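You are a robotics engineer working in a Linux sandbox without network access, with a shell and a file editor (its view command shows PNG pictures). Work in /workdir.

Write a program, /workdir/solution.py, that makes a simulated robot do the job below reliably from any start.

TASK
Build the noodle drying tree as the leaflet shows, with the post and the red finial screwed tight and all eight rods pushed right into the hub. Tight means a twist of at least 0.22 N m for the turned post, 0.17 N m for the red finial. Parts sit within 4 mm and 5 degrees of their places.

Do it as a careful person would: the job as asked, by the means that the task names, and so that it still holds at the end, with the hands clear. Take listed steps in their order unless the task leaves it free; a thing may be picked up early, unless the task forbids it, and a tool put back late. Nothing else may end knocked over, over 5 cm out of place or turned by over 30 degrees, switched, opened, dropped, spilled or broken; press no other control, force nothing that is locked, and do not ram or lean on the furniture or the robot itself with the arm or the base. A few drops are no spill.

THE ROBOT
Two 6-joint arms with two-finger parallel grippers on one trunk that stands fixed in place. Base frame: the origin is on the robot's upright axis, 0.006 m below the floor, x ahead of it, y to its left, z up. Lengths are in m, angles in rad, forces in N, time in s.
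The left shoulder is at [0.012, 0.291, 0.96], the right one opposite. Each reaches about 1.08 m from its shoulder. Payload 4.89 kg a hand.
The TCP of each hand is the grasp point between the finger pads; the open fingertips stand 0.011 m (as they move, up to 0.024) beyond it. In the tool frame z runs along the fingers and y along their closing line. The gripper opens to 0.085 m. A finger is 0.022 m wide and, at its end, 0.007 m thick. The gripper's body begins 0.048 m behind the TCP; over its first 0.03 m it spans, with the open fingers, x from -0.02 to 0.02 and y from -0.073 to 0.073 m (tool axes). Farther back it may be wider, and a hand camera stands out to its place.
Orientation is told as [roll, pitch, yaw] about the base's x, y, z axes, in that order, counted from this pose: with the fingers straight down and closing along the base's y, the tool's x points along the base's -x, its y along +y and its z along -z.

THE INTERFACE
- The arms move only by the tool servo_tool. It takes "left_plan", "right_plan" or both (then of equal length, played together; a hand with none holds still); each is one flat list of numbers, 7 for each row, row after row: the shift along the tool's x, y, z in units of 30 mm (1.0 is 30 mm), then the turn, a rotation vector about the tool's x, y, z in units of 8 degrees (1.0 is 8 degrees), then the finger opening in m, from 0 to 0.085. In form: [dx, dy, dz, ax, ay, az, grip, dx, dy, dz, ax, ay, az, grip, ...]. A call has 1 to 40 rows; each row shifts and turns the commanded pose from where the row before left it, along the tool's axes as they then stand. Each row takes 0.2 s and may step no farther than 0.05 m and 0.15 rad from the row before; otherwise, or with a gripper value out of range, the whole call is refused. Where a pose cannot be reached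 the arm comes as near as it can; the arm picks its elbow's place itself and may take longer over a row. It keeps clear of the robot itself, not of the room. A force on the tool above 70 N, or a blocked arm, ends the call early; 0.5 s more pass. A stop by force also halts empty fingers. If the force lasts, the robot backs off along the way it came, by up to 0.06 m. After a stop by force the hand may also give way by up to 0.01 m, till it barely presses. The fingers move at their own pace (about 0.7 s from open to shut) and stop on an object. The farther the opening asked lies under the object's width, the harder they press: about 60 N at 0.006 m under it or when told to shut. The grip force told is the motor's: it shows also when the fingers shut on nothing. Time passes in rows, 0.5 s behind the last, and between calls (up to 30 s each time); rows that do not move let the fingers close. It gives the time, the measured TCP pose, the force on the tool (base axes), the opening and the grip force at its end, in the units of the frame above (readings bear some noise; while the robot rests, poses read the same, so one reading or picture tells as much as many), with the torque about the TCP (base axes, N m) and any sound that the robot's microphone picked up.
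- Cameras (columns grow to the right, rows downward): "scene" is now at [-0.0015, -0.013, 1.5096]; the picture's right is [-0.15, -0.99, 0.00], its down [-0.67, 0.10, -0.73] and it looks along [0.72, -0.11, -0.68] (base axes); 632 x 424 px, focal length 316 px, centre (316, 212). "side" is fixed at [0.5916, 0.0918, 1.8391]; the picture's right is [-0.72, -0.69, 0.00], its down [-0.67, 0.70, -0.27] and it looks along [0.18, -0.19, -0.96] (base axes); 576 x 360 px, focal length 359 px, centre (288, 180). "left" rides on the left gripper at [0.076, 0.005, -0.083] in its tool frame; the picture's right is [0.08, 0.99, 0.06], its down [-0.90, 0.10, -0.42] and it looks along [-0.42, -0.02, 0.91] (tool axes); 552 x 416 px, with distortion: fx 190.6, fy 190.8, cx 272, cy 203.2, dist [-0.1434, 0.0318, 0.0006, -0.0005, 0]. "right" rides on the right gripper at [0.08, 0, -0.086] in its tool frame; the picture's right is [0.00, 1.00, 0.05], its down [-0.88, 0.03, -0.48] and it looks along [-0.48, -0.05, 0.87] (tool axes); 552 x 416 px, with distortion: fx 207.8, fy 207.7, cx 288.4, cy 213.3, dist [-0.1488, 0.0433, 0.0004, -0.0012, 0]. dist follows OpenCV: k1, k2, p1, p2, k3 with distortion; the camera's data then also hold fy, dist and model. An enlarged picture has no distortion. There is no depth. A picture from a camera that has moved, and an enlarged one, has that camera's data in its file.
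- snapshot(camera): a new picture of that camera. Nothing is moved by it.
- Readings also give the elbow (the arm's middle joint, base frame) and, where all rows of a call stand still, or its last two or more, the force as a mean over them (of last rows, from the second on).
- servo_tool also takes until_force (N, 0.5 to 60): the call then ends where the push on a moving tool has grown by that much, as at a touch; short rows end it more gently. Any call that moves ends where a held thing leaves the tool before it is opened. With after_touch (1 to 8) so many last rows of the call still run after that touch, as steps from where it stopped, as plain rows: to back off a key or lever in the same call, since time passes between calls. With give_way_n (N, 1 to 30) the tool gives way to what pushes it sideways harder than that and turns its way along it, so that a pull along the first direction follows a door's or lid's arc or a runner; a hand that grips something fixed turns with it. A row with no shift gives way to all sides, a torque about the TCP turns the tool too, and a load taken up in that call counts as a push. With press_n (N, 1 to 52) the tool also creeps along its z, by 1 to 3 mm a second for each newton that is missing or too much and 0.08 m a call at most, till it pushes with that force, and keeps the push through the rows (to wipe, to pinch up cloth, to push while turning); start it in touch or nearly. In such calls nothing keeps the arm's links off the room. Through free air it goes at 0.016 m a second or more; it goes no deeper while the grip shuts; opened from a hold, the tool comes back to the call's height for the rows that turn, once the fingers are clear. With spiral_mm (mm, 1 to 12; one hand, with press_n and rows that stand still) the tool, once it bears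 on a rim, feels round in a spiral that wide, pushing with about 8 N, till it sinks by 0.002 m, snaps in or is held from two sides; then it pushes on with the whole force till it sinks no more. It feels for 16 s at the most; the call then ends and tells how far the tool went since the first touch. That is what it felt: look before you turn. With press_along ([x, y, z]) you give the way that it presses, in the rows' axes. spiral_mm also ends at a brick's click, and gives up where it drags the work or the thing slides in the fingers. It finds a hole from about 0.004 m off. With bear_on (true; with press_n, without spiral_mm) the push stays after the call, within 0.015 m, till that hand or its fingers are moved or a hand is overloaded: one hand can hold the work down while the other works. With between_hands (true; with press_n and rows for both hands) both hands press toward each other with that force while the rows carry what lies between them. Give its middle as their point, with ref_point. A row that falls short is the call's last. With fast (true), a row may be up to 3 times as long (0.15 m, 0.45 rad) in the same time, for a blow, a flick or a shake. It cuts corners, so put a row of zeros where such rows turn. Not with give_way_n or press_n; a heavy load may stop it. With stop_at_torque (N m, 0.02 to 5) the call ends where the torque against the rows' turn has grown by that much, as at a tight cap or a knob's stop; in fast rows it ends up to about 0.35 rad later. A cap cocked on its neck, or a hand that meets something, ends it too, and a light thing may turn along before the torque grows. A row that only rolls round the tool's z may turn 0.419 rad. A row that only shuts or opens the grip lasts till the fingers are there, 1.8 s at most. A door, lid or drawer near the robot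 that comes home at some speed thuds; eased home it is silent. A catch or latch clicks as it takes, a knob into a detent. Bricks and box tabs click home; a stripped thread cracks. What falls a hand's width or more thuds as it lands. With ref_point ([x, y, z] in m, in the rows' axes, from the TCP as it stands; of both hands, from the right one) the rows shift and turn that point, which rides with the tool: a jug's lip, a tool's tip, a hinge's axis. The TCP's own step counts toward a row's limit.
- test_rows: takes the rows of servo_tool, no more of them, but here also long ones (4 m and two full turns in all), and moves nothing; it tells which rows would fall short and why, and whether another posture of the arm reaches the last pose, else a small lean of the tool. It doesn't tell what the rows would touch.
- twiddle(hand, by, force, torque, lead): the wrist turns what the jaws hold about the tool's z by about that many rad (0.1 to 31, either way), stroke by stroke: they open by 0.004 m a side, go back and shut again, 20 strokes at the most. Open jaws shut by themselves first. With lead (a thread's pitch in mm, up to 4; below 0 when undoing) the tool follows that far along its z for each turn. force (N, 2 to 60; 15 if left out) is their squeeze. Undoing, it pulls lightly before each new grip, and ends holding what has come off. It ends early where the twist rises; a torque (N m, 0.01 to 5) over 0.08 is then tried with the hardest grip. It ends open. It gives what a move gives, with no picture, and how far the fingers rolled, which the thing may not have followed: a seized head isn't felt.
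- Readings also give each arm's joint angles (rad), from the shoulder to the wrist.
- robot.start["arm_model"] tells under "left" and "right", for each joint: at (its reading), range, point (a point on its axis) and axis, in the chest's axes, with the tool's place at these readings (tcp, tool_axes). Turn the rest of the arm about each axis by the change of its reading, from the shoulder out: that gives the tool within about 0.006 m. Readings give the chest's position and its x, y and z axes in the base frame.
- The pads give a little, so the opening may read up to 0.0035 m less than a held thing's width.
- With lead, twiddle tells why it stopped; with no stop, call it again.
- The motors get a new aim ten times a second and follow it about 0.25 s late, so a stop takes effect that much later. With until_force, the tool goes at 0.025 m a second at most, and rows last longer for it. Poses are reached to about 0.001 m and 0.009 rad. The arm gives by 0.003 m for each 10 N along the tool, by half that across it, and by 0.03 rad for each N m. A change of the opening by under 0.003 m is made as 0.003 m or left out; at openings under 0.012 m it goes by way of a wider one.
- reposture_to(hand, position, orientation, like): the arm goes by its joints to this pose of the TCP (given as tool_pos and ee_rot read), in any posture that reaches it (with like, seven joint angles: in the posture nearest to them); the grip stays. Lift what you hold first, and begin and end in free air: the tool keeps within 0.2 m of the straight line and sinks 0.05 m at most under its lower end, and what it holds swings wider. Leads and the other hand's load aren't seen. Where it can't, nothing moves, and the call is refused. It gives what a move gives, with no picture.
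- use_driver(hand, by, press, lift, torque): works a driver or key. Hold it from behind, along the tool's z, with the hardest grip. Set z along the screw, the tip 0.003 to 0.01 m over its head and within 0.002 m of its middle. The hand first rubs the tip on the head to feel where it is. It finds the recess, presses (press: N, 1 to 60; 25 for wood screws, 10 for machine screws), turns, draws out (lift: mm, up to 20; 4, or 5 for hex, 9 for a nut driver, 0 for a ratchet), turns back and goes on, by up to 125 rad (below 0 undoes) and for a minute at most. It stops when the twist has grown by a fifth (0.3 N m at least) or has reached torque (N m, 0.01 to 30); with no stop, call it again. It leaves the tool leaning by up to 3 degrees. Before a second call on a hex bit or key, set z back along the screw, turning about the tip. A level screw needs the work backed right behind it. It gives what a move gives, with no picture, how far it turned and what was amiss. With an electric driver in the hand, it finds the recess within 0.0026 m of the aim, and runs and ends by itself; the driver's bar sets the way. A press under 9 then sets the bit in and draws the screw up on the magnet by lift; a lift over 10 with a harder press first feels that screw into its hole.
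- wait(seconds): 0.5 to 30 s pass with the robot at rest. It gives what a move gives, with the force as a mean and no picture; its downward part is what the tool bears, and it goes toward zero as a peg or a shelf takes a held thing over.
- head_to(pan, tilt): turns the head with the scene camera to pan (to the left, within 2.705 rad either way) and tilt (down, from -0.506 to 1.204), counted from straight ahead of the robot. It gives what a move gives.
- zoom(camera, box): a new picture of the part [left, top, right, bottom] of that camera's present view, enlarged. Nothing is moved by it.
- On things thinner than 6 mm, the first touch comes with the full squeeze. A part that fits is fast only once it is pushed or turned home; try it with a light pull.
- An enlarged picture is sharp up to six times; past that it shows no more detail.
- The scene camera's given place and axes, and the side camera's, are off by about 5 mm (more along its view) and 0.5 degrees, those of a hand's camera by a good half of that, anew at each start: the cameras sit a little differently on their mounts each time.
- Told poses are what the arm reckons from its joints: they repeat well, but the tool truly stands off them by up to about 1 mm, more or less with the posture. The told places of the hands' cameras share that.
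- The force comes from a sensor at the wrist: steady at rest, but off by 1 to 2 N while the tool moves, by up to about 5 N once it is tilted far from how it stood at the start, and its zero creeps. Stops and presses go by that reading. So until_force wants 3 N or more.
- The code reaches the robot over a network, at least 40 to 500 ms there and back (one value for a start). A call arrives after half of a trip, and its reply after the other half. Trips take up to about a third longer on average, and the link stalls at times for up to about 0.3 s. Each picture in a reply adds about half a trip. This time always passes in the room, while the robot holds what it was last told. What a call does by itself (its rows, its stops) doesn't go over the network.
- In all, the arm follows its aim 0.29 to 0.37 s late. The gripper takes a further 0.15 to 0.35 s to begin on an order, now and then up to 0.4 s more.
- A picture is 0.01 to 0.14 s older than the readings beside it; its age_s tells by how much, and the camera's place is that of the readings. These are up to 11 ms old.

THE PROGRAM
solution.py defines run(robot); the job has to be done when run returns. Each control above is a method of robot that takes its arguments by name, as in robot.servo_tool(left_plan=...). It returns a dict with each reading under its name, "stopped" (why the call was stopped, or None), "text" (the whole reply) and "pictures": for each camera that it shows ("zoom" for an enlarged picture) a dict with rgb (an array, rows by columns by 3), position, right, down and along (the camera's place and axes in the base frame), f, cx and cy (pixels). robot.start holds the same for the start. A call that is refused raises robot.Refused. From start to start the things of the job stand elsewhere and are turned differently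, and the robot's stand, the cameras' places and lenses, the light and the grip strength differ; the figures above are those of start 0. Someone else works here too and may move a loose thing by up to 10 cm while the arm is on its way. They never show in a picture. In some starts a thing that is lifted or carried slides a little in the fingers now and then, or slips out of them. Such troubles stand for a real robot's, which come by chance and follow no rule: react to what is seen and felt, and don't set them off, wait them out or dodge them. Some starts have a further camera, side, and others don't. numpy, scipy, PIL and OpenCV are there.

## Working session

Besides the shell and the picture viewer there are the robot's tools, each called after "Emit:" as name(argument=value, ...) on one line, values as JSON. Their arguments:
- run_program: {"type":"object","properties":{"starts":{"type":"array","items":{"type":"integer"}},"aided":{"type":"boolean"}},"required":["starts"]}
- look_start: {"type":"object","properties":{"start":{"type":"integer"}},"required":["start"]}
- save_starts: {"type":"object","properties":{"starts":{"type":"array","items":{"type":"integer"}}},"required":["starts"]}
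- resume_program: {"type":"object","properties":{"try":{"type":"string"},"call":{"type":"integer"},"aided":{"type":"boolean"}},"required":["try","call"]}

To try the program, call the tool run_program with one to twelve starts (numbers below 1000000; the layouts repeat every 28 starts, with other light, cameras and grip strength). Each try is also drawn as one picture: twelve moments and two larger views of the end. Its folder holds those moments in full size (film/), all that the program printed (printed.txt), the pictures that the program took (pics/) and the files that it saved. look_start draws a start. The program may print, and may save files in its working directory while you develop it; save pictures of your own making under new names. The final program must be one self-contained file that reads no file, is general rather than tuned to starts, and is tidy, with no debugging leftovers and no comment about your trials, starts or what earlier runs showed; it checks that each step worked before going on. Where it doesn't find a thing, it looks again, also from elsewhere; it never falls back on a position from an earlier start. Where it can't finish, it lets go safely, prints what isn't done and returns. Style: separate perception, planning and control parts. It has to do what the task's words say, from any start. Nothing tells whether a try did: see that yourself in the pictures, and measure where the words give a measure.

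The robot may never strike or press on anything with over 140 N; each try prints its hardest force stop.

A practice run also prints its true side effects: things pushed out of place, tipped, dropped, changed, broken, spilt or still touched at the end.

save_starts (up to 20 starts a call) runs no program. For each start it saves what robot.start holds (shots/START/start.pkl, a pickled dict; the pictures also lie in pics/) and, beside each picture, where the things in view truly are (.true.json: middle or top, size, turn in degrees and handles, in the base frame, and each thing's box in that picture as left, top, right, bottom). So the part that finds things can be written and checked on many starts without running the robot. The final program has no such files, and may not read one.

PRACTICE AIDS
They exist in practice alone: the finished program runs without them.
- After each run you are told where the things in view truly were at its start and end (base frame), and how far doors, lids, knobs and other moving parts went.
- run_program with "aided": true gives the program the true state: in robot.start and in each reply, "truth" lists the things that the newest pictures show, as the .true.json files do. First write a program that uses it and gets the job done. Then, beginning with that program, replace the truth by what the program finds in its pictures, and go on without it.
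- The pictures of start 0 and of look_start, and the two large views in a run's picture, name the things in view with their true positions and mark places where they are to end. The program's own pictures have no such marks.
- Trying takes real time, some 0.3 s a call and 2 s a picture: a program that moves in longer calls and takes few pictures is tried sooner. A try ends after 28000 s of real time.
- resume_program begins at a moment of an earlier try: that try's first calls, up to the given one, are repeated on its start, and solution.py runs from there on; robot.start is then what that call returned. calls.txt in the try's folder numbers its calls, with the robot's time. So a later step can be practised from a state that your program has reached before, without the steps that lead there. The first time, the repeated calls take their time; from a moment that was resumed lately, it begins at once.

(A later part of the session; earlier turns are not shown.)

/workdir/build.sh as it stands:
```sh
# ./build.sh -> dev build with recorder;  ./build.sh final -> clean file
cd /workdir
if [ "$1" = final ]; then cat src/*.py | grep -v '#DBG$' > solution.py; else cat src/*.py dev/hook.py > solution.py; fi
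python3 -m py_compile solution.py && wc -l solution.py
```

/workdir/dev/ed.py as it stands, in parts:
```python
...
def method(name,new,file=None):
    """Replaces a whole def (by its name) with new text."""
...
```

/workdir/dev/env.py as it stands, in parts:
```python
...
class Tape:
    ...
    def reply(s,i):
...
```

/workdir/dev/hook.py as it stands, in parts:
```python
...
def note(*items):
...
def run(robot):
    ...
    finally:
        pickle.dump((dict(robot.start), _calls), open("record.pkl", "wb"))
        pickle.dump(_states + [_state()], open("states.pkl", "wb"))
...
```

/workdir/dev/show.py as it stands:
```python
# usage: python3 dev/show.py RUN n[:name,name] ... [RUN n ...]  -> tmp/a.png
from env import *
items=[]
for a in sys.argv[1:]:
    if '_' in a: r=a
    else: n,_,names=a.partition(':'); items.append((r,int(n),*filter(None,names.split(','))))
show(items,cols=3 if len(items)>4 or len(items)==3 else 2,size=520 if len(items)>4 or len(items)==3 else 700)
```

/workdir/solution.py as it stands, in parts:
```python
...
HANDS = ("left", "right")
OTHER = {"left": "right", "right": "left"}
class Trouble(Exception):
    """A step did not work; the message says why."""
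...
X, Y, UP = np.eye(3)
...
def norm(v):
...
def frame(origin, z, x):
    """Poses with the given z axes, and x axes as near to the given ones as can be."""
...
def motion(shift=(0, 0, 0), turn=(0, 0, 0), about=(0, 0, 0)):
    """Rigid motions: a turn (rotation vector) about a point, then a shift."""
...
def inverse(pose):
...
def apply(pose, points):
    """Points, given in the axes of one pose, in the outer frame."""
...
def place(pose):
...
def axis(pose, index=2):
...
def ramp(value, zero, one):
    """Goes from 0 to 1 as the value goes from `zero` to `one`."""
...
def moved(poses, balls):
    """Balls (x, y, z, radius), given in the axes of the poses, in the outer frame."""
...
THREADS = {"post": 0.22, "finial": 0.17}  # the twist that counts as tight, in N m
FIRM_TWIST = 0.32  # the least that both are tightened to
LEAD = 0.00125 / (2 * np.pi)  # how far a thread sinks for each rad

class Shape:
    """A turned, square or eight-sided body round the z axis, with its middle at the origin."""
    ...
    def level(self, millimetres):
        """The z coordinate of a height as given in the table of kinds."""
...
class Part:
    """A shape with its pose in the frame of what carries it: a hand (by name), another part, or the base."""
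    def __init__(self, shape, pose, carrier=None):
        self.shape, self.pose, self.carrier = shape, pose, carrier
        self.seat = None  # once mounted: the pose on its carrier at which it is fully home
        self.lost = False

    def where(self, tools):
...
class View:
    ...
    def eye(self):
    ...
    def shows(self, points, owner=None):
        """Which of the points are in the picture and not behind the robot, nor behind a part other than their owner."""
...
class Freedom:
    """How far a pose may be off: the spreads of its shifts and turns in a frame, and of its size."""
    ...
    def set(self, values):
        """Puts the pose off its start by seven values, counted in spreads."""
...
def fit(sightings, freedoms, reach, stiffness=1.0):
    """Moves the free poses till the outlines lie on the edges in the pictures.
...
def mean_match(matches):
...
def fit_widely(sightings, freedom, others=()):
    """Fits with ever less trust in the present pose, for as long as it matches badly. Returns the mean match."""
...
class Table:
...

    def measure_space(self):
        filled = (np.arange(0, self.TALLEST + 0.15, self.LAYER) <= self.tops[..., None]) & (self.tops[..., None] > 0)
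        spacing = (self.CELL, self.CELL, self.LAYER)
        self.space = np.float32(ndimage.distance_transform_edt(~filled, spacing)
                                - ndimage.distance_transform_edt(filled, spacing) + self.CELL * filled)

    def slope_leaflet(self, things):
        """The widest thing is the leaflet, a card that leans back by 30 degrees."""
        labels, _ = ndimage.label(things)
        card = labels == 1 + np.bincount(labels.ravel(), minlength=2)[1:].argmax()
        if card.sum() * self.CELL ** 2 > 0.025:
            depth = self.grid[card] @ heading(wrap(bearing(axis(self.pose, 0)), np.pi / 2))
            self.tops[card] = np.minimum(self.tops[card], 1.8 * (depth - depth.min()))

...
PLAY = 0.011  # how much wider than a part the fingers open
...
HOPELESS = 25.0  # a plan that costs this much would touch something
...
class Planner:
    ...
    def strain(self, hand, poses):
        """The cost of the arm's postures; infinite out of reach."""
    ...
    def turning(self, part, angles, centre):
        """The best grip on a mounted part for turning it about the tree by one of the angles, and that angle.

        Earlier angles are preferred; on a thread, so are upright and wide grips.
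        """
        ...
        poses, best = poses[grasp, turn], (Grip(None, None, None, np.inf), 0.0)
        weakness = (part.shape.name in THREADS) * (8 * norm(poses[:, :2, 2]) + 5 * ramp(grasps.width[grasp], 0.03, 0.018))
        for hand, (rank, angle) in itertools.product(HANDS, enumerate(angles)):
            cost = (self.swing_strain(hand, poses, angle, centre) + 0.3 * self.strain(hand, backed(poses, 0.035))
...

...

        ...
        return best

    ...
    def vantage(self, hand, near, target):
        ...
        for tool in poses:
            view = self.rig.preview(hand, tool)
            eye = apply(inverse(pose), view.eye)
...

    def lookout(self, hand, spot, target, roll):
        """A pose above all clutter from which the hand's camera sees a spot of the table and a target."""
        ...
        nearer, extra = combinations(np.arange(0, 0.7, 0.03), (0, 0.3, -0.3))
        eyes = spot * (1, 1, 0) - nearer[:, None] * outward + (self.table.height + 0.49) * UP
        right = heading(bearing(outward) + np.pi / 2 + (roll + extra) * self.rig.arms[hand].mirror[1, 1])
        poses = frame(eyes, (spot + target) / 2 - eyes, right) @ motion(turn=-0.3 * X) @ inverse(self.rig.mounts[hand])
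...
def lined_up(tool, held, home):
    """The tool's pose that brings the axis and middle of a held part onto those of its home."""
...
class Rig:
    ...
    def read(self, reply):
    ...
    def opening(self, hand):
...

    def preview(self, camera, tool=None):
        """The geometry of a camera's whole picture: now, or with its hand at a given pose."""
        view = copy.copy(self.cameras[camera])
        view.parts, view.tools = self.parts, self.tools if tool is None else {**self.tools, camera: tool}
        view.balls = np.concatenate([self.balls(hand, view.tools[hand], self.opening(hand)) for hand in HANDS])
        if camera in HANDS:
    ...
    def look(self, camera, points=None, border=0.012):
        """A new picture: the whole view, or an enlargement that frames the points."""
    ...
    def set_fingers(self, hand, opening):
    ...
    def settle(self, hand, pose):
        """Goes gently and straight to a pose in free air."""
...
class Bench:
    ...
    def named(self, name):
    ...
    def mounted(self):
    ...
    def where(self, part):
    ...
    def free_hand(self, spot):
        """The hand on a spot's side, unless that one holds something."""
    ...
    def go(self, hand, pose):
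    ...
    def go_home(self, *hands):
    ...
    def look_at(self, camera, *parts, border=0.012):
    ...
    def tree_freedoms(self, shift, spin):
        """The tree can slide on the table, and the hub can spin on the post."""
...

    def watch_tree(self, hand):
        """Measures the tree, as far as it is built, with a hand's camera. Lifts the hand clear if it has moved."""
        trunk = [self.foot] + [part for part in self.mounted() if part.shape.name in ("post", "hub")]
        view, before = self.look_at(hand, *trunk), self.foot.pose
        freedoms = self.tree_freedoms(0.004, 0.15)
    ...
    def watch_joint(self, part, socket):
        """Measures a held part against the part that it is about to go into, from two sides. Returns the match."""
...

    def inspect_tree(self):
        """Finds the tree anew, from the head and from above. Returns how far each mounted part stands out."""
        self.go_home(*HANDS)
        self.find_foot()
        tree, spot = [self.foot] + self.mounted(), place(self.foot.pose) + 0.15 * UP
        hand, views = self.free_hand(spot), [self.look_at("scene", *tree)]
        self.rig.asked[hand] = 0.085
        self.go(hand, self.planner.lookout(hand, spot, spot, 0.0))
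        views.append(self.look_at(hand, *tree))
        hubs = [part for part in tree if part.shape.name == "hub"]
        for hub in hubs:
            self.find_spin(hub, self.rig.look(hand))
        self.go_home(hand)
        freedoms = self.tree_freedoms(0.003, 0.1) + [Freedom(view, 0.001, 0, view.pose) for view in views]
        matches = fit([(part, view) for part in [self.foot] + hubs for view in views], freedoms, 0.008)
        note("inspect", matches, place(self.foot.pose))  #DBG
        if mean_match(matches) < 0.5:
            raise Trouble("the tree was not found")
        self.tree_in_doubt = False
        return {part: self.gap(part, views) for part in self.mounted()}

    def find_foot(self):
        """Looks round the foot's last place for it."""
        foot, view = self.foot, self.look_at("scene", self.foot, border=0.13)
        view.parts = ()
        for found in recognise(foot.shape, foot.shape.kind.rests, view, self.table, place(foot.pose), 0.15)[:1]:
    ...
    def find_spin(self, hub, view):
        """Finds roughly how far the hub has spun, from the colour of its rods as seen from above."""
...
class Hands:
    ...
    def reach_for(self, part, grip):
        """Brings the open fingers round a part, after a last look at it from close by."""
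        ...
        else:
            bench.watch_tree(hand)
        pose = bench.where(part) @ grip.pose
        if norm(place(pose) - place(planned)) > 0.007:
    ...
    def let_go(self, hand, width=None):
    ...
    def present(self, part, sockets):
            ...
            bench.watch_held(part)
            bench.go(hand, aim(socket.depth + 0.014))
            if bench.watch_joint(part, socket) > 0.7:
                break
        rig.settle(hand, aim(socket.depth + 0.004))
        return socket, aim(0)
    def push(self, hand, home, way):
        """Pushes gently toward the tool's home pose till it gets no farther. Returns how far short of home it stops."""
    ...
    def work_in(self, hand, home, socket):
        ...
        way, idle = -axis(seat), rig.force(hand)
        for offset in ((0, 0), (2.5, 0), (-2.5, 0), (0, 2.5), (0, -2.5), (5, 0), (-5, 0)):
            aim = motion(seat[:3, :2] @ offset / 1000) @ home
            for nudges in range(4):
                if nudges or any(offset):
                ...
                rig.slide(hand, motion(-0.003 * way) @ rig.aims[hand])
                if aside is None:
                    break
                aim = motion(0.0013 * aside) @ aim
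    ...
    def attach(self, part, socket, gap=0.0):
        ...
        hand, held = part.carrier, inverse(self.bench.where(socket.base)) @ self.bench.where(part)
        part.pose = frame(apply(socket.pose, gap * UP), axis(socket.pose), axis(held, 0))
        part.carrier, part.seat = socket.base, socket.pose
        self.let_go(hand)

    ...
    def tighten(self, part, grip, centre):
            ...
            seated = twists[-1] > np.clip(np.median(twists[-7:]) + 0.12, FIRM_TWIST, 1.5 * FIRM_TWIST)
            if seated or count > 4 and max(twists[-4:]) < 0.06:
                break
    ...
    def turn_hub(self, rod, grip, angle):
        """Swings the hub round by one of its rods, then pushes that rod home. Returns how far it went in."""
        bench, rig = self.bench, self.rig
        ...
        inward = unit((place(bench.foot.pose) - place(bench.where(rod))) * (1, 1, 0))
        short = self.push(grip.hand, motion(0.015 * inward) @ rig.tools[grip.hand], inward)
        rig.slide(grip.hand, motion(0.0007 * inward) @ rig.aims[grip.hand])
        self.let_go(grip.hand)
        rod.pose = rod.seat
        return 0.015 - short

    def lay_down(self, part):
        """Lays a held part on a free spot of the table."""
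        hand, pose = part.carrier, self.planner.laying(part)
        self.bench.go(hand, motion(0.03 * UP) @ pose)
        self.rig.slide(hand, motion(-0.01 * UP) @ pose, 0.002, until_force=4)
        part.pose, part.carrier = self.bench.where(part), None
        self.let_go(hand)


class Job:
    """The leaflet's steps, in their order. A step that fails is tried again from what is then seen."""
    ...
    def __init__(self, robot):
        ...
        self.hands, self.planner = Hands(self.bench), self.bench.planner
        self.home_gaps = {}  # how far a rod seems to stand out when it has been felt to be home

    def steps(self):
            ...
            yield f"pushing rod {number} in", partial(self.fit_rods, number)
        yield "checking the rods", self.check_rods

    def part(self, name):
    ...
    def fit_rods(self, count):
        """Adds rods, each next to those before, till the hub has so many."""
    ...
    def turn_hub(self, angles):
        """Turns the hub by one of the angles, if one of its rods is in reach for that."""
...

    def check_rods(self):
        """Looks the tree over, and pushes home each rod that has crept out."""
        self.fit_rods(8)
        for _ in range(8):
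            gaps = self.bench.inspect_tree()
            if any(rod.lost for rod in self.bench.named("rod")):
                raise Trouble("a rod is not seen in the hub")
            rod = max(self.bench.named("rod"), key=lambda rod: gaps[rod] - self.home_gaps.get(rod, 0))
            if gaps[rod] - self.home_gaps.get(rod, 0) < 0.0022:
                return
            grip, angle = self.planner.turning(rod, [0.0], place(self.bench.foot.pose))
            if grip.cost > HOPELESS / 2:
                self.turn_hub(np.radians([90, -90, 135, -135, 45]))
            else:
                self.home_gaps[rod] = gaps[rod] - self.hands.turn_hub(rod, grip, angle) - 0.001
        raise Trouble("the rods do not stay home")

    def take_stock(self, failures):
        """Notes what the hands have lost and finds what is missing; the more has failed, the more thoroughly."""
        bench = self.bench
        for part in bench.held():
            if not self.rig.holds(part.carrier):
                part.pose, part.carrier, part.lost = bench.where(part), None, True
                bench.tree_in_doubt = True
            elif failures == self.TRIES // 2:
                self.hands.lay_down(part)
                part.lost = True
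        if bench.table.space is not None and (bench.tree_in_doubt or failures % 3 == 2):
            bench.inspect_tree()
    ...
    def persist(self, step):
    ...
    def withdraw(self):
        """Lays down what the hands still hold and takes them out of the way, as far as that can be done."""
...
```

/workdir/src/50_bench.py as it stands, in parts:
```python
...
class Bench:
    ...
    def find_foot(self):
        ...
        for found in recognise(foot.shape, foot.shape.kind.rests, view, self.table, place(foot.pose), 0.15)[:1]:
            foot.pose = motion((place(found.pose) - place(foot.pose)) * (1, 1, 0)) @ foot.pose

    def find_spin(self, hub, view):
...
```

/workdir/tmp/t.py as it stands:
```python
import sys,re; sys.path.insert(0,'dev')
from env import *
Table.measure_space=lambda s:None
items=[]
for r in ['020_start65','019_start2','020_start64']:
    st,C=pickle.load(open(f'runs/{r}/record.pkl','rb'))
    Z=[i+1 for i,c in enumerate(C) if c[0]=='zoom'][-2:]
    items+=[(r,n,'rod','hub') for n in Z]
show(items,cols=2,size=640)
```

```bash
cd /workdir && python3 - <<'E'
import sys; sys.path.insert(0,'dev'); from ed import *
method('measure_space','''
    def measure_space(self):
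        """Tabulates the distance to the clutter; it is negative inside."""
        levels = np.arange(0, self.TALLEST + 0.15, self.LAYER)[:, None, None]
        filled = (levels <= self.tops) & (self.tops > 0)

        def distance_to(cells):
            flat = np.array([cv2.distanceTransform(np.uint8(~layer), cv2.DIST_L2, 0) for layer in cells])
            squares = (flat.clip(0, 1000) * self.CELL) ** 2
            return np.sqrt(np.dstack([np.min(squares + np.float32(levels - level) ** 2, 0) for level in levels]))

        self.space = distance_to(filled) - np.maximum(distance_to(~filled) - self.CELL, 0)
''')
sub('''            if seated or count > 4 and max(twists[-4:]) < 0.06:''','''            if seated or count > 4 and max(twists) < 0.075:''')
# droop and offsets
sub('''LEAD = 0.00125''','''DROOP = 0.033  # how far a rod tips down in its hole, in rad
LEAD = 0.00125''')
sub('''        self.seat = None  # once mounted: the pose on its carrier at which it is fully home
        self.lost = False
''','''        self.seat = None  # once mounted: the pose on its carrier at which it rests when fully home
        self.lost = False

    @property
    def offset(self):
        """How far a mounted part's middle is off its seat; for a rod: upward, aside and outward."""
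        return place(inverse(self.seat) @ self.pose)
''')
sub('''        part.pose = frame(apply(socket.pose, gap * UP), axis(socket.pose), axis(held, 0))
        part.carrier, part.seat = socket.base, socket.pose
''','''        droop = motion(turn=-DROOP * Y * (part.shape.name == "rod"), about=part.shape.level(12.5) * UP)
        part.carrier, part.seat = socket.base, socket.pose @ droop
        part.pose = frame(apply(part.seat, gap * UP), axis(part.seat), axis(held, 0))
''')
sub('''    def watch_tree(self, hand):
        """Measures the tree, as far as it is built, with a hand's camera. Lifts the hand clear if it has moved."""
        trunk = [self.foot] + [part for part in self.mounted() if part.shape.name in ("post", "hub")]
''','''    def watch_tree(self, hand, target=None):
        """Measures the tree, as far as it is built, with a hand's camera. Lifts the hand clear if it has moved."""
        trunk = [self.foot] + [part for part in self.mounted() if part.shape.name in ("post", "hub") or part is target]
''')
sub('''            bench.watch_tree(hand)
        pose =''','''            bench.watch_tree(hand, part)
        pose =''')
method('inspect_tree','''
    def inspect_tree(self):
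        """Finds the tree anew, from the head and from above, and measures how each part sits in its seat."""
        self.go_home(*HANDS)
        self.find_foot()
        tree, spot, views = [self.foot] + self.mounted(), place(self.foot.pose) + 0.19 * UP, []
        hubs = [part for part in tree if part.shape.name == "hub"]
        for hand in dict.fromkeys(self.free_hand(side) for side in (Y, -Y)):
            self.rig.asked[hand] = 0.085
            self.go(hand, self.planner.lookout(hand, spot, spot, 0.0))
            for hub in hubs:
                self.find_spin(hub, self.rig.look(hand))
            views.append(self.look_at(hand, *tree))
            self.go_home(hand)
        views.append(self.look_at("scene", *tree))
        freedoms = self.tree_freedoms(0.003, 0.1) + [Freedom(view, 0.0015, 0.003, view.pose) for view in views]
        matches = fit([(part, view) for part in [self.foot] + hubs for view in views], freedoms, 0.008)
        note("inspect", matches, place(self.foot.pose))  #DBG
        if mean_match(matches) < 0.5:
            raise Trouble("the tree was not found")
        self.tree_in_doubt = False
        freedoms += [self.find_in_seat(part, views) for part in self.mounted()]
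        fit([(part, view) for part in tree if not part.lost for view in views], freedoms, 0.002)
        note("offsets", *[f"{p.offset[1] * 1000:.1f}/{p.offset[2] * 1000:.1f}" for p in self.mounted()])  #DBG
''')
method('gap','''
    def find_in_seat(self, part, views):
        """Fits a mounted part within the play of its seat, or marks it as lost. Returns that freedom."""
        play = (0.02, 0.004, 0) if part.shape.name == "rod" else 0
        part.pose = frame(place(part.seat if play else part.pose), axis(part.seat), axis(part.pose, 0))
        freedom = Freedom(part, [0.0002, 0.0002, 0.004], play, part.seat @ motion(part.shape.level(12.5) * UP))
        match = fit_widely([(part, view) for view in views], freedom)
        if match < 0.8: note("seat", part.shape.name, match, part.offset * 1000)  #DBG
        part.lost = match < 0.35
        if part.lost:
            freedom.set(np.zeros(7))
        return freedom
''')
sub('''        eyes = spot * (1, 1, 0) - nearer[:, None] * outward + (self.table.height + 0.49) * UP
''','''        eyes = spot * (1, 1, 0) - nearer[:, None] * outward + max(self.table.height + 0.49, spot[2] + 0.35) * UP
''')
sub('''        Earlier angles are preferred; on a thread, so are upright and wide grips.''','''        Earlier angles are preferred; so are upright, wide grips on a thread, and level ones far out on a rod.''')
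sub('''        weakness = (part.shape.name in THREADS) * (8 * norm(poses[:, :2, 2]) + 5 * ramp(grasps.width[grasp], 0.03, 0.018))
''','''        if part.shape.name in THREADS:
            weakness = 8 * norm(poses[:, :2, 2]) + 5 * ramp(grasps.width[grasp], 0.03, 0.018)
        else:
            weakness = 8 * np.abs(poses[:, 2, 1]) + 3 * ramp(norm((place(poses) - centre)[:, :2]), 0.18, 0.08)
''')
sub('''        """Swings the hub round by one of its rods, then pushes that rod home. Returns how far it went in."""''','''        """Swings the hub round by one of its rods, if an angle is given, then pushes that rod home."""''')
sub('''        short = self.push(grip.hand, motion(0.015 * inward) @ rig.tools[grip.hand], inward)
''','''        self.push(grip.hand, motion(0.015 * inward) @ rig.tools[grip.hand], inward)
''')
sub('''        rod.pose = rod.seat
        return 0.015 - short
''','''        rod.pose = rod.seat

    def straighten(self, rod, grip):
        """Guides a rod that points aside in its hole into line, between fingers that do not quite shut on it."""
        in_line = lined_up(grip.pose, np.eye(4), inverse(rod.pose) @ rod.seat)
        self.bench.go_home(OTHER[grip.hand])
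        self.reach_for(rod, grip._replace(pose=in_line, width=grip.width + PLAY))
        for play in (0.009, 0.005, 0.001):
            self.rig.set_fingers(grip.hand, grip.width + play)
        note("guided", self.rig.opening(grip.hand) - grip.width, self.rig.reply[grip.hand + "_finger_force"])  #DBG
        self.let_go(grip.hand)
        rod.pose = rod.seat
''')
sub('''        self.home_gaps = {}  # how far a rod seems to stand out when it has been felt to be home
''','''        self.allowances = iter(np.linspace(0.0018, 0.003, 7))  # how far off a rod may sit, at each check in turn
''')
method('check_rods','''
    def check_rods(self):
        """Looks the tree over and trues up the rods that sit off their places, till none does."""
        self.fit_rods(8)
        for allowance in self.allowances:
            self.bench.inspect_tree()
            if any(part.lost for part in self.bench.parts):
                raise Trouble("a part is not seen on the tree")
            strays = [rod for rod in self.bench.named("rod") if norm(rod.offset[1:]) > allowance]
            if not strays:
                return
            for rod in strays:
                self.true_up(rod)
        raise Trouble("the rods do not stay in their places")

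    def true_up(self, rod):
        """Pushes a rod home or straightens it; one that is well off but out of reach is brought round instead."""
        _, aside, gap = rod.offset
        grip, _ = self.planner.turning(rod, [0.0], place(self.bench.foot.pose))
        note("true up", rod.offset * 1000, grip.hand, grip.cost, grip.hand and place(grip.pose), grip.hand and axis(self.bench.where(rod) @ grip.pose))  #DBG
        if grip.cost > HOPELESS / 2:
            if norm(rod.offset[1:]) > 0.0025:
                self.turn_hub(np.radians([90, -90, 135, -135, 45]))
        elif gap > max(abs(aside), 0.0022):
            self.hands.turn_hub(rod, grip, 0.0)
        elif abs(aside) > 0.001:
            self.hands.straighten(rod, grip)
''')
# feeling for the hole
sub('''        for offset in ((0, 0), (2.5, 0), (-2.5, 0), (0, 2.5), (0, -2.5), (5, 0), (-5, 0)):
            aim = motion(seat[:3, :2] @ offset / 1000) @ home
            for nudges in range(4):''','''        for offset in ((0, 0), (2.5, 0), (-2.5, 0), (0, 2.5), (0, -2.5), (5, 0), (-5, 0), (7.5, 0), (-7.5, 0)):
            aim = motion(seat[:3, :2] @ offset / 1000) @ home
            for nudges in range(7):''')
sub('''                if aside is None:
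                    break''','''                if aside is None or nudges > 2 and short > 0.7 * socket.depth:
                    break''')
# a joint look that shows an end of the part
sub('''    def preview(self, camera, tool=None):
        """The geometry of a camera's whole picture: now, or with its hand at a given pose."""
        view = copy.copy(self.cameras[camera])
        view.parts, view.tools = self.parts, self.tools if tool is None else {**self.tools, camera: tool}
''','''    def preview(self, camera, **tools):
        """The geometry of a camera's whole picture: now, or with a hand at a given pose."""
        view = copy.copy(self.cameras[camera])
        view.parts, view.tools = self.parts, {**self.tools, **tools}
''')
sub('self.rig.preview(hand, tool)','self.rig.preview(hand, **{hand: tool})')
sub('''            bench.go(hand, aim(socket.depth + 0.014))
            if bench.watch_joint(part, socket) > 0.7:
                break
''','''            bench.go(hand, self.planner.in_sight(part, aim(socket.depth + 0.014)))
            if bench.watch_joint(part, socket) > 0.7:
                break
        if norm(place(rig.tools[hand]) - place(aim(socket.depth + 0.014))) > 0.015:
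            rig.settle(hand, aim(socket.depth + 0.014))
''')
sub('''    def lookout(self, hand, spot, target, roll):''','''    def in_sight(self, part, tool):
        """A pose of the hand that holds a part, raised if only then the scene camera sees one of the part's ends."""
        poses, ends = motion(np.outer((0, 0.03, 0.05), UP)) @ tool, np.outer((-1, 1), part.shape.half * UP)
        seen = [self.rig.preview("scene", **{part.carrier: pose}).shows(apply(pose @ part.pose, ends), part).any()
                for pose in poses]
        return poses[np.argmax(seen & np.isfinite(self.strain(part.carrier, poses)))]

    def lookout(self, hand, spot, target, roll):''')
E
python3 tmp/t.py >/dev/null; cat > dev/resume.py <<'E'
# usage: python3 dev/resume.py RUN n 'code using job' -> solution.py for resume_program
import sys,pickle,base64,zlib,subprocess,textwrap,numpy as np
run,n,code=sys.argv[1],int(sys.argv[2]),sys.argv[3]
subprocess.run('./build.sh',shell=True)
st,C=pickle.load(open(f'runs/{run}/record.pkl','rb')); S=pickle.load(open(f'runs/{run}/states.pkl','rb'))[n]
assert C[n-1][0]=='servo_tool'
for p in st['pictures'].values(): p['rgb']=np.zeros_like(p['rgb'])
blob=base64.b64encode(zlib.compress(pickle.dumps((st,S))))
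open('solution.py','a').write(f'''
import base64,zlib
_st,_S=pickle.loads(zlib.decompress(base64.b64decode({blob!r})))
def _run(robot):
    now,robot.start=robot.start,_st
    job=Job(robot); bench=job.bench; rig=job.rig; sh={{}}
    for name,size,pose,c,extra in _S['parts']:
        p=Part(sh.setdefault(name,Shape(name,size)),pose,c); vars(p).update(extra); bench.parts.append(p)
    for p in bench.parts:
        if isinstance(p.carrier,int):
            p.carrier=bench.parts[p.carrier]
            if p.shape.name=='rod' and abs(p.seat[2,2])<1e-4: p.pose=p.seat=p.seat@motion(turn=-DROOP*Y,about=p.shape.level(12.5)*UP)
    bench.foot=bench.parts[0]; vars(bench.table).update(_S['table']); rig.asked=_S['asked']; bench.table.measure_space()
    for c,(pose,white) in _S['lenses'].items(): rig.lenses[c].pose,rig.lenses[c].white=pose,white
    rig.read(now); rig.aims=dict(rig.tools)
    global _first; _first=_st
    def rest(k=1):
        for title,step in list(job.steps())[k:]:
            note("=====",title,rig.reply["clock"]); job.persist(step)
        job.withdraw()
'''+textwrap.indent(code,'    ')+'\n')
E
sed -i 's/pickle.dump((dict(robot.start), _calls)/pickle.dump((dict(globals().get("_first", robot.start)), _calls)/' dev/hook.py
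python3 dev/resume.py 020_start65 600 'job.persist(job.check_rods)'
```

```text
2081 solution.py
```

Emit:
resume_program(try="runs/020_start65", call=600, aided=true)

```text
start 65: the program ran to its end; ended at 1640 s after 109 calls; force stops 0; side effects: none; picture: runs/022_start65/film.png
truly, at the start (base frame, m): marble foot middle [0.698, 0.028, 0.763], turned -74.0 degrees; eight-sided hub middle [0.884, -0.1, 0.77], turned 15.0 degrees; drying rod middle [0.756, 0.484, 0.772], turned 84.0 degrees; drying rod middle [0.751, 0.438, 0.772], turned 84.0 degrees; drying rod middle [0.746, 0.392, 0.772], turned 84.0 degrees; drying rod middle [0.741, 0.346, 0.772], turned 84.0 degrees; drying rod middle [0.859, -0.216, 0.772], turned 63.0 degrees; drying rod middle [0.838, -0.257, 0.772], turned 63.0 degrees; drying rod middle [0.818, -0.299, 0.772], turned 63.0 degrees; drying rod middle [0.797, -0.34, 0.772], turned 63.0 degrees; turned post middle [0.947, 0.218, 0.767], turned -86.0 degrees; red finial middle [0.765, -0.138, 0.763], turned 95.0 degrees; rod rest middle [0.749, 0.417, 0.76], turned -96.0 degrees; post block middle [0.883, 0.259, 0.759], turned -85.0 degrees
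truly, at the end (base frame, m): marble foot middle [0.698, 0.028, 0.763], turned -74.0 degrees; eight-sided hub middle [0.698, 0.028, 0.965], turned -2.0 degrees; drying rod middle [0.808, 0.025, 0.953], turned 89.0 degrees; drying rod middle [0.778, 0.103, 0.953], turned 134.0 degrees; drying rod middle [0.701, 0.139, 0.953], turned 179.0 degrees; drying rod middle [0.587, 0.033, 0.953], turned -91.0 degrees; drying rod middle [0.622, 0.11, 0.953], turned -137.0 degrees; drying rod middle [0.616, -0.046, 0.953], turned -47.0 degrees; drying rod middle [0.692, -0.081, 0.953], turned -3.0 degrees; drying rod middle [0.772, -0.053, 0.953], turned 43.0 degrees; turned post middle [0.698, 0.028, 0.883], turned 143.0 degrees; red finial middle [0.698, 0.028, 1.004], turned -137.0 degrees
calls 109 cpu 20 MB 229
```

```bash
cd /workdir && cut -c1-190 runs/022_start65/log.txt; python3 dev/seat.py 022_start65 2>&1 | tail -3; python3 - <<'E'
import pickle
st,C=pickle.load(open('/workdir/runs/022_start65/record.pkl','rb'))
print([(i+1,c[1]['camera'][0]) for i,c in enumerate(C) if c[0]=='zoom'])
E
```

```text
[11] inspect [0.959 0.965 1.    0.98  0.986 0.973] [0.698 0.027 0.763]
[11] seat rod 0.7786 [ 0.  -1.8 -0.5]
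[11] seat rod 0.7739 [-0.2 -0.1  2.1]
[11] offsets 0.1/0.0 -0.1/-2.8 0.1/0.1 -0.5/0.7 -2.0/-0.3 -0.4/1.4 -3.0/0.7 1.7/1.1 -2.9/1.7 2.3/1.1 0.8/0.6
[11] true up [ 0.1 -2.  -0.3] left 1.331 [ 0.009 -0.     0.072] [ 0.353 -0.004 -0.936]
[13] tree [1.  nan nan 0.6] [-0.1  1.5  0.9]
[15] reach left [-0.092  1.023  0.92 ] [ 0.088 -0.094 -0.044] None
[18] guided 0.0005733 0.3
[20] true up [ 0.7 -3.   0.7] left 1.166 [ 0.01  -0.     0.076] [-0.001 -0.025 -1.   ]
[22] tree [0.862 0.989 0.446 0.947] [-1.1  1.5  3.1]
[24] reach left [-0.7  1.5  3.1] [-0.403 -0.054  0.355] None
[27] guided 0.0005733 0
[29] true up [0.1 1.7 1.1] left 1.164 [ 0.01  -0.     0.076] [ 0.023  0.021 -0.999]
[31] tree [0.708 0.929 0.594 0.543] [-1.2 -5.4  0.3]
[33] reach left [-1.5 -5.1  0.3] [ 0.352 -0.014 -0.35 ] None
[36] guided 0.0005733 0
[38] true up [-0.  -2.9  1.7] left 1.168 [ 0.01  -0.     0.076] [ 0.022 -0.025 -0.999]
[40] tree [1.  0.9 nan 0.9] [ 0.8  2.4 -0.7]
[42] reach left [ 0.   1.7 -0.7] [ 0.346  0.617 -0.104] None
[45] guided 0.0005733 0
[47] true up [0.2 2.3 1.1] right 1.166 [ 0.01  -0.     0.076] [ 0.001  0.031 -1.   ]
[50] tree [0.984 1.    0.979 0.968] [ 1.2 -0.1 -1.4]
[52] reach right [ 1.  -0.1 -1.4] [-0.259 -0.645 -0.571] None
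[55] guided 0.0005733 0.2
[68] inspect [0.952 0.945 1.    0.98  0.993 0.974] [0.698 0.027 0.768]
[68] seat rod 0.7785 [ 0.016 -0.377 -0.468]
[68] seat rod 0.7851 [-0.028 -0.131  1.053]
[68] seat rod 0.7924 [-0.152 -0.743  0.806]
[68] offsets 0.3/-0.1 -0.1/-0.6 0.2/0.6 -0.6/0.2 -0.7/-0.9 -0.4/1.2 -0.4/1.2 0.4/0.9 -0.9/1.8 0.3/2.6 0.8/0.3
[68] true up [-0.  -0.9  1.8] left 1.161 [ 0.01  -0.     0.076] [ 0.023 -0.025 -0.999]
[68] true up [-1.4  0.3  2.6] right 1.161 [ 0.01  -0.     0.076] [ 0.002  0.045 -0.999]
[70] tree [0.982 0.958 0.779 0.586] [-0.8 -0.6 -1.3]
[72] reach right [-1.7 -0.6 -1.3] [ 0.081  0.029 -0.541] None
[73] closed -0.0006267 32.8 [-0.5 -0.7  0.7]
[74] push [ 0.  -0.2 14. ] [-0.4 -2.1  0.1] True
[75] push [ 0.1 -0.2 14. ] [-0.6 -2.2  0.3] True
[89] inspect [0.959 0.958 1.    0.987 0.993 0.991] [0.698 0.028 0.764]
[89] seat rod 0.7922 [ 0.017 -0.573 -0.54 ]
[89] seat rod 0.7493 [-0.018 -0.172  1.111]
[89] offsets 0.4/-0.1 0.1/1.9 -0.3/-0.3 -0.7/0.9 -0.9/-0.7 -0.5/1.3 -1.0/1.4 0.6/0.8 -1.3/1.9 1.0/0.4 0.6/0.6
[89] true up [-0.1 -1.3  1.9] left 1.163 [ 0.01  -0.     0.076] [ 0.023 -0.025 -0.999]
[91] tree [1.  0.9 nan 0.9] [-0.926 -0.758  0.128]
[93] reach left [-0.529 -0.393  0.128] [0.297 0.551 0.007] None
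[96] guided 0.0005733 0
[109] inspect [0.972 0.972 1.    0.987 0.993 0.982] [0.698 0.028 0.762]
[109] seat rod 0.7934 [ 0.019 -0.542 -0.416]
[109] seat rod 0.7495 [-0.003 -0.179  1.3  ]
[109] offsets 0.3/-0.2 0.1/-0.3 -0.4/-0.3 -0.6/1.0 -0.8/-0.1 -0.5/1.4 -1.0/1.3 0.6/1.0 -0.7/1.9 1.1/0.6 0.7/0.8
    st,C=pickle.load(open(f'runs/{run}/record.pkl','rb')); L=open(f'runs/{run}/log.txt').read(); s=float(re.search(r'survey (\S+)',L)[1])
                                                                                                         ~~~~~~~~~~~~~~~~~~~~~~~~~~~~^^^
TypeError: 'NoneType' object is not subscriptable
[(2, 's'), (5, 'l'), (9, 'r'), (11, 's'), (13, 'l'), (22, 'l'), (31, 'l'), (40, 'l'), (50, 'r'), (59, 's'), (62, 'l'), (66, 'r'), (68, 's'), (70, 'r'), (80, 's'), (83, 'l'), (87, 'r'), (89, 's'), (91, 'l'), (100, 's'), (103, 'l'), (107, 'r'), (109, 's')]
```

```bash
cd /workdir && python3 dev/show.py 022_start65 13 22 31 70 62 66
```

```text
(no output)
```

View /workdir/tmp/a.png

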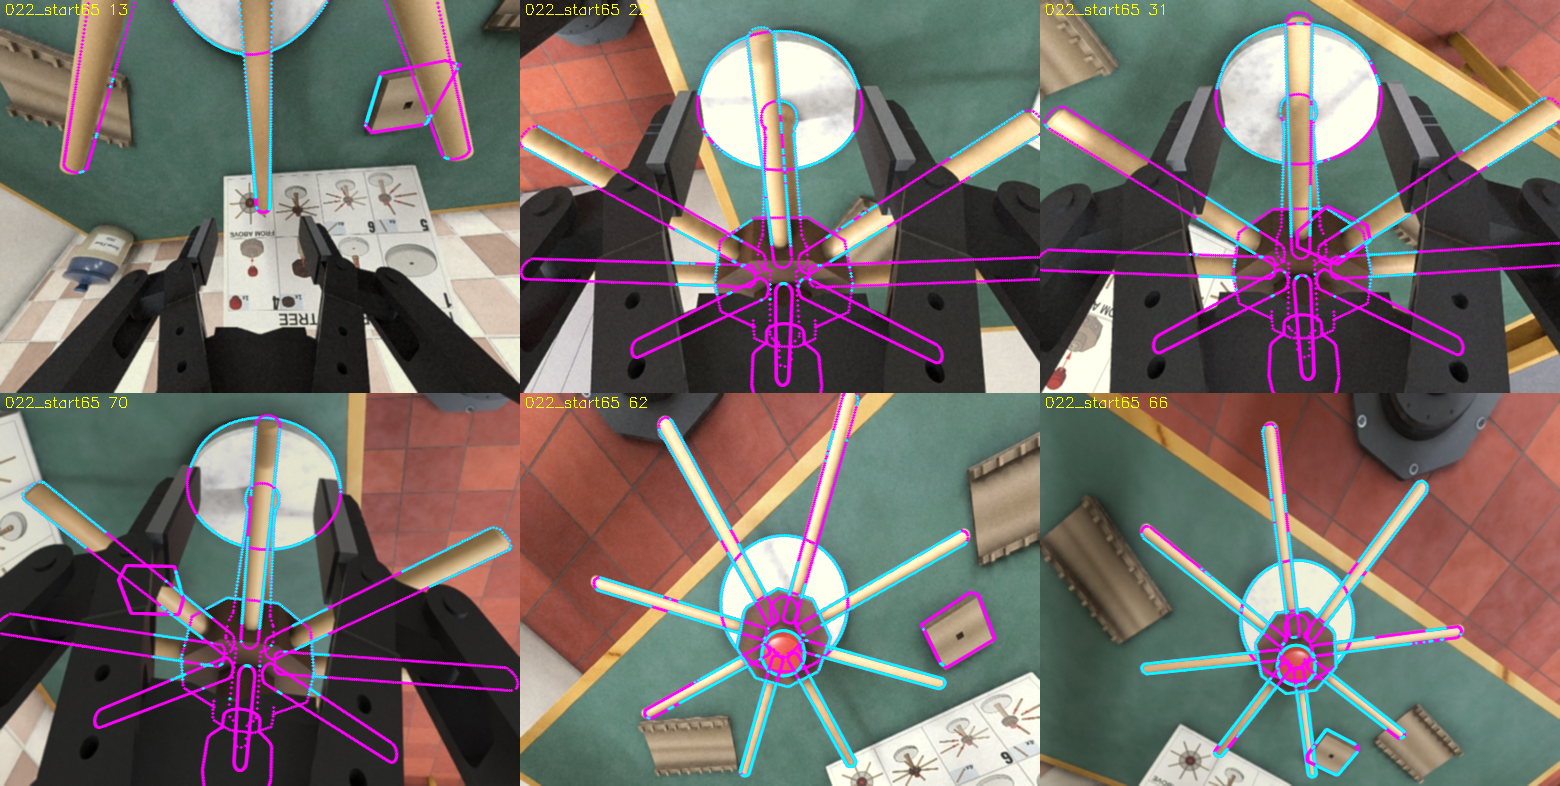

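```bash
cd /workdir && python3 - <<'E'
import sys; sys.path.insert(0,'dev'); from ed import *
method('find_in_seat','''
    def find_in_seat(self, part, views):
        """Fits a mounted part within the play of its seat, or marks it as lost. Returns that play."""
        if part.shape.name == "rod":
            part.pose, pivot = part.seat, part.seat @ motion(part.shape.level(ROD_PIVOT) * UP)
            freedom = Freedom(part, [0.0002, 0.0002, 0.004], [0.02, 0.004, 0], pivot)
        else:
            freedom = Freedom(part, 0.0001, 0)
        match = fit_widely([(part, view) for view in views], freedom)
        if match < 0.8: note("seat", part.shape.name, match, part.offset * 1000)  #DBG
        part.lost = match < 0.35
        if part.lost:
            freedom.set(np.zeros(7))
        return freedom
''')
sub('about=part.shape.level(12.5) * UP','about=part.shape.level(ROD_PIVOT) * UP')
sub('''DROOP = 0.033  # how far a rod tips down in its hole, in rad
''','''DROOP, ROD_PIVOT = 0.033, 12.5  # by how many rad a rod tips down in its hole, and about which level of it
''')
sub('''np.linspace(0.0018, 0.003, 7)''','''np.linspace(0.0014, 0.0021, 7)''')
sub('''            strays = [rod for rod in self.bench.named("rod") if norm(rod.offset[1:]) > allowance]
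''','''            strays = [rod for rod in self.bench.named("rod") if max(abs(rod.offset[1]), rod.offset[2] / 1.3) > allowance]
''')
sub('''        elif gap > max(abs(aside), 0.0022):
            self.hands.turn_hub(rod, grip, 0.0)
        elif abs(aside) > 0.001:''','''        elif gap > 1.3 * abs(aside):
            self.hands.turn_hub(rod, grip, 0.0)
        else:''')
sub('''            foot.pose = motion((place(found.pose) - place(foot.pose)) * (1, 1, 0)) @ foot.pose
''','''            foot.pose = motion((*place(found.pose)[:2], self.table.height + foot.shape.half))
''')
E
sed -i "s/s=float(re.search(r'survey (\\\\S+)',L)\[1\])/s=pickle.load(open(f'runs\/{run}\/states.pkl','rb'))[-1]['parts'][0][1]/" dev/seat.py; python3 dev/seat.py 022_start65; ./build.sh; cat dev/sum.sh
```

```text
start65 1.05 1.1,0.8,-2.5(2) 0.8,0.3,-2.5(2) 2.1,0.9,-2.5(2) 2.2,-1.1,-2.5(2) 2.9,-0.3,-2.5(2) 1.5,-1.8,-2.5(2) 0.3,-2.2,-2.5(2) 0.8,-1.1,-2.5(2)
[ 1.47 -0.57 -2.53] [0.83 1.09 0.  ] [2.9 3.4 3.4 3.5 3.5 3.9]
2083 solution.py
#!/bin/bash
# usage: dev/sum.sh RUNPREFIX -> troubles, narrow routes, twists of all its starts
cd /workdir; for d in runs/$1_start*; do f=$d/log.txt; echo "== ${d#runs/} s=$(grep -o 'survey [0-9.]*' $f | cut -c8-) lean $(grep -c lean $f) turns $(grep -c 'hub turned' $f) twists $(grep twists $f | sed -E 's/.*\[(.*)\].*/\1/' | awk '{printf "%s(%s %s %s) ",NF,$(NF-2),$(NF-1),$NF}')"; grep -h "TROUBLE\|OUT OF\|CRASH" $f | sed 's/stopped in row.*hand): //' | cut -c1-100 | head -${2:-8}; grep route $f | awk -F'[][]' '$2>2{n=split($4,a," ");m=0;for(i=1;i<=n;i++)if(a[i]+0>m)m=a[i]+0; if(m>5)printf "route@%s:%s ",$2,m}END{print ""}' | grep .; done
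```

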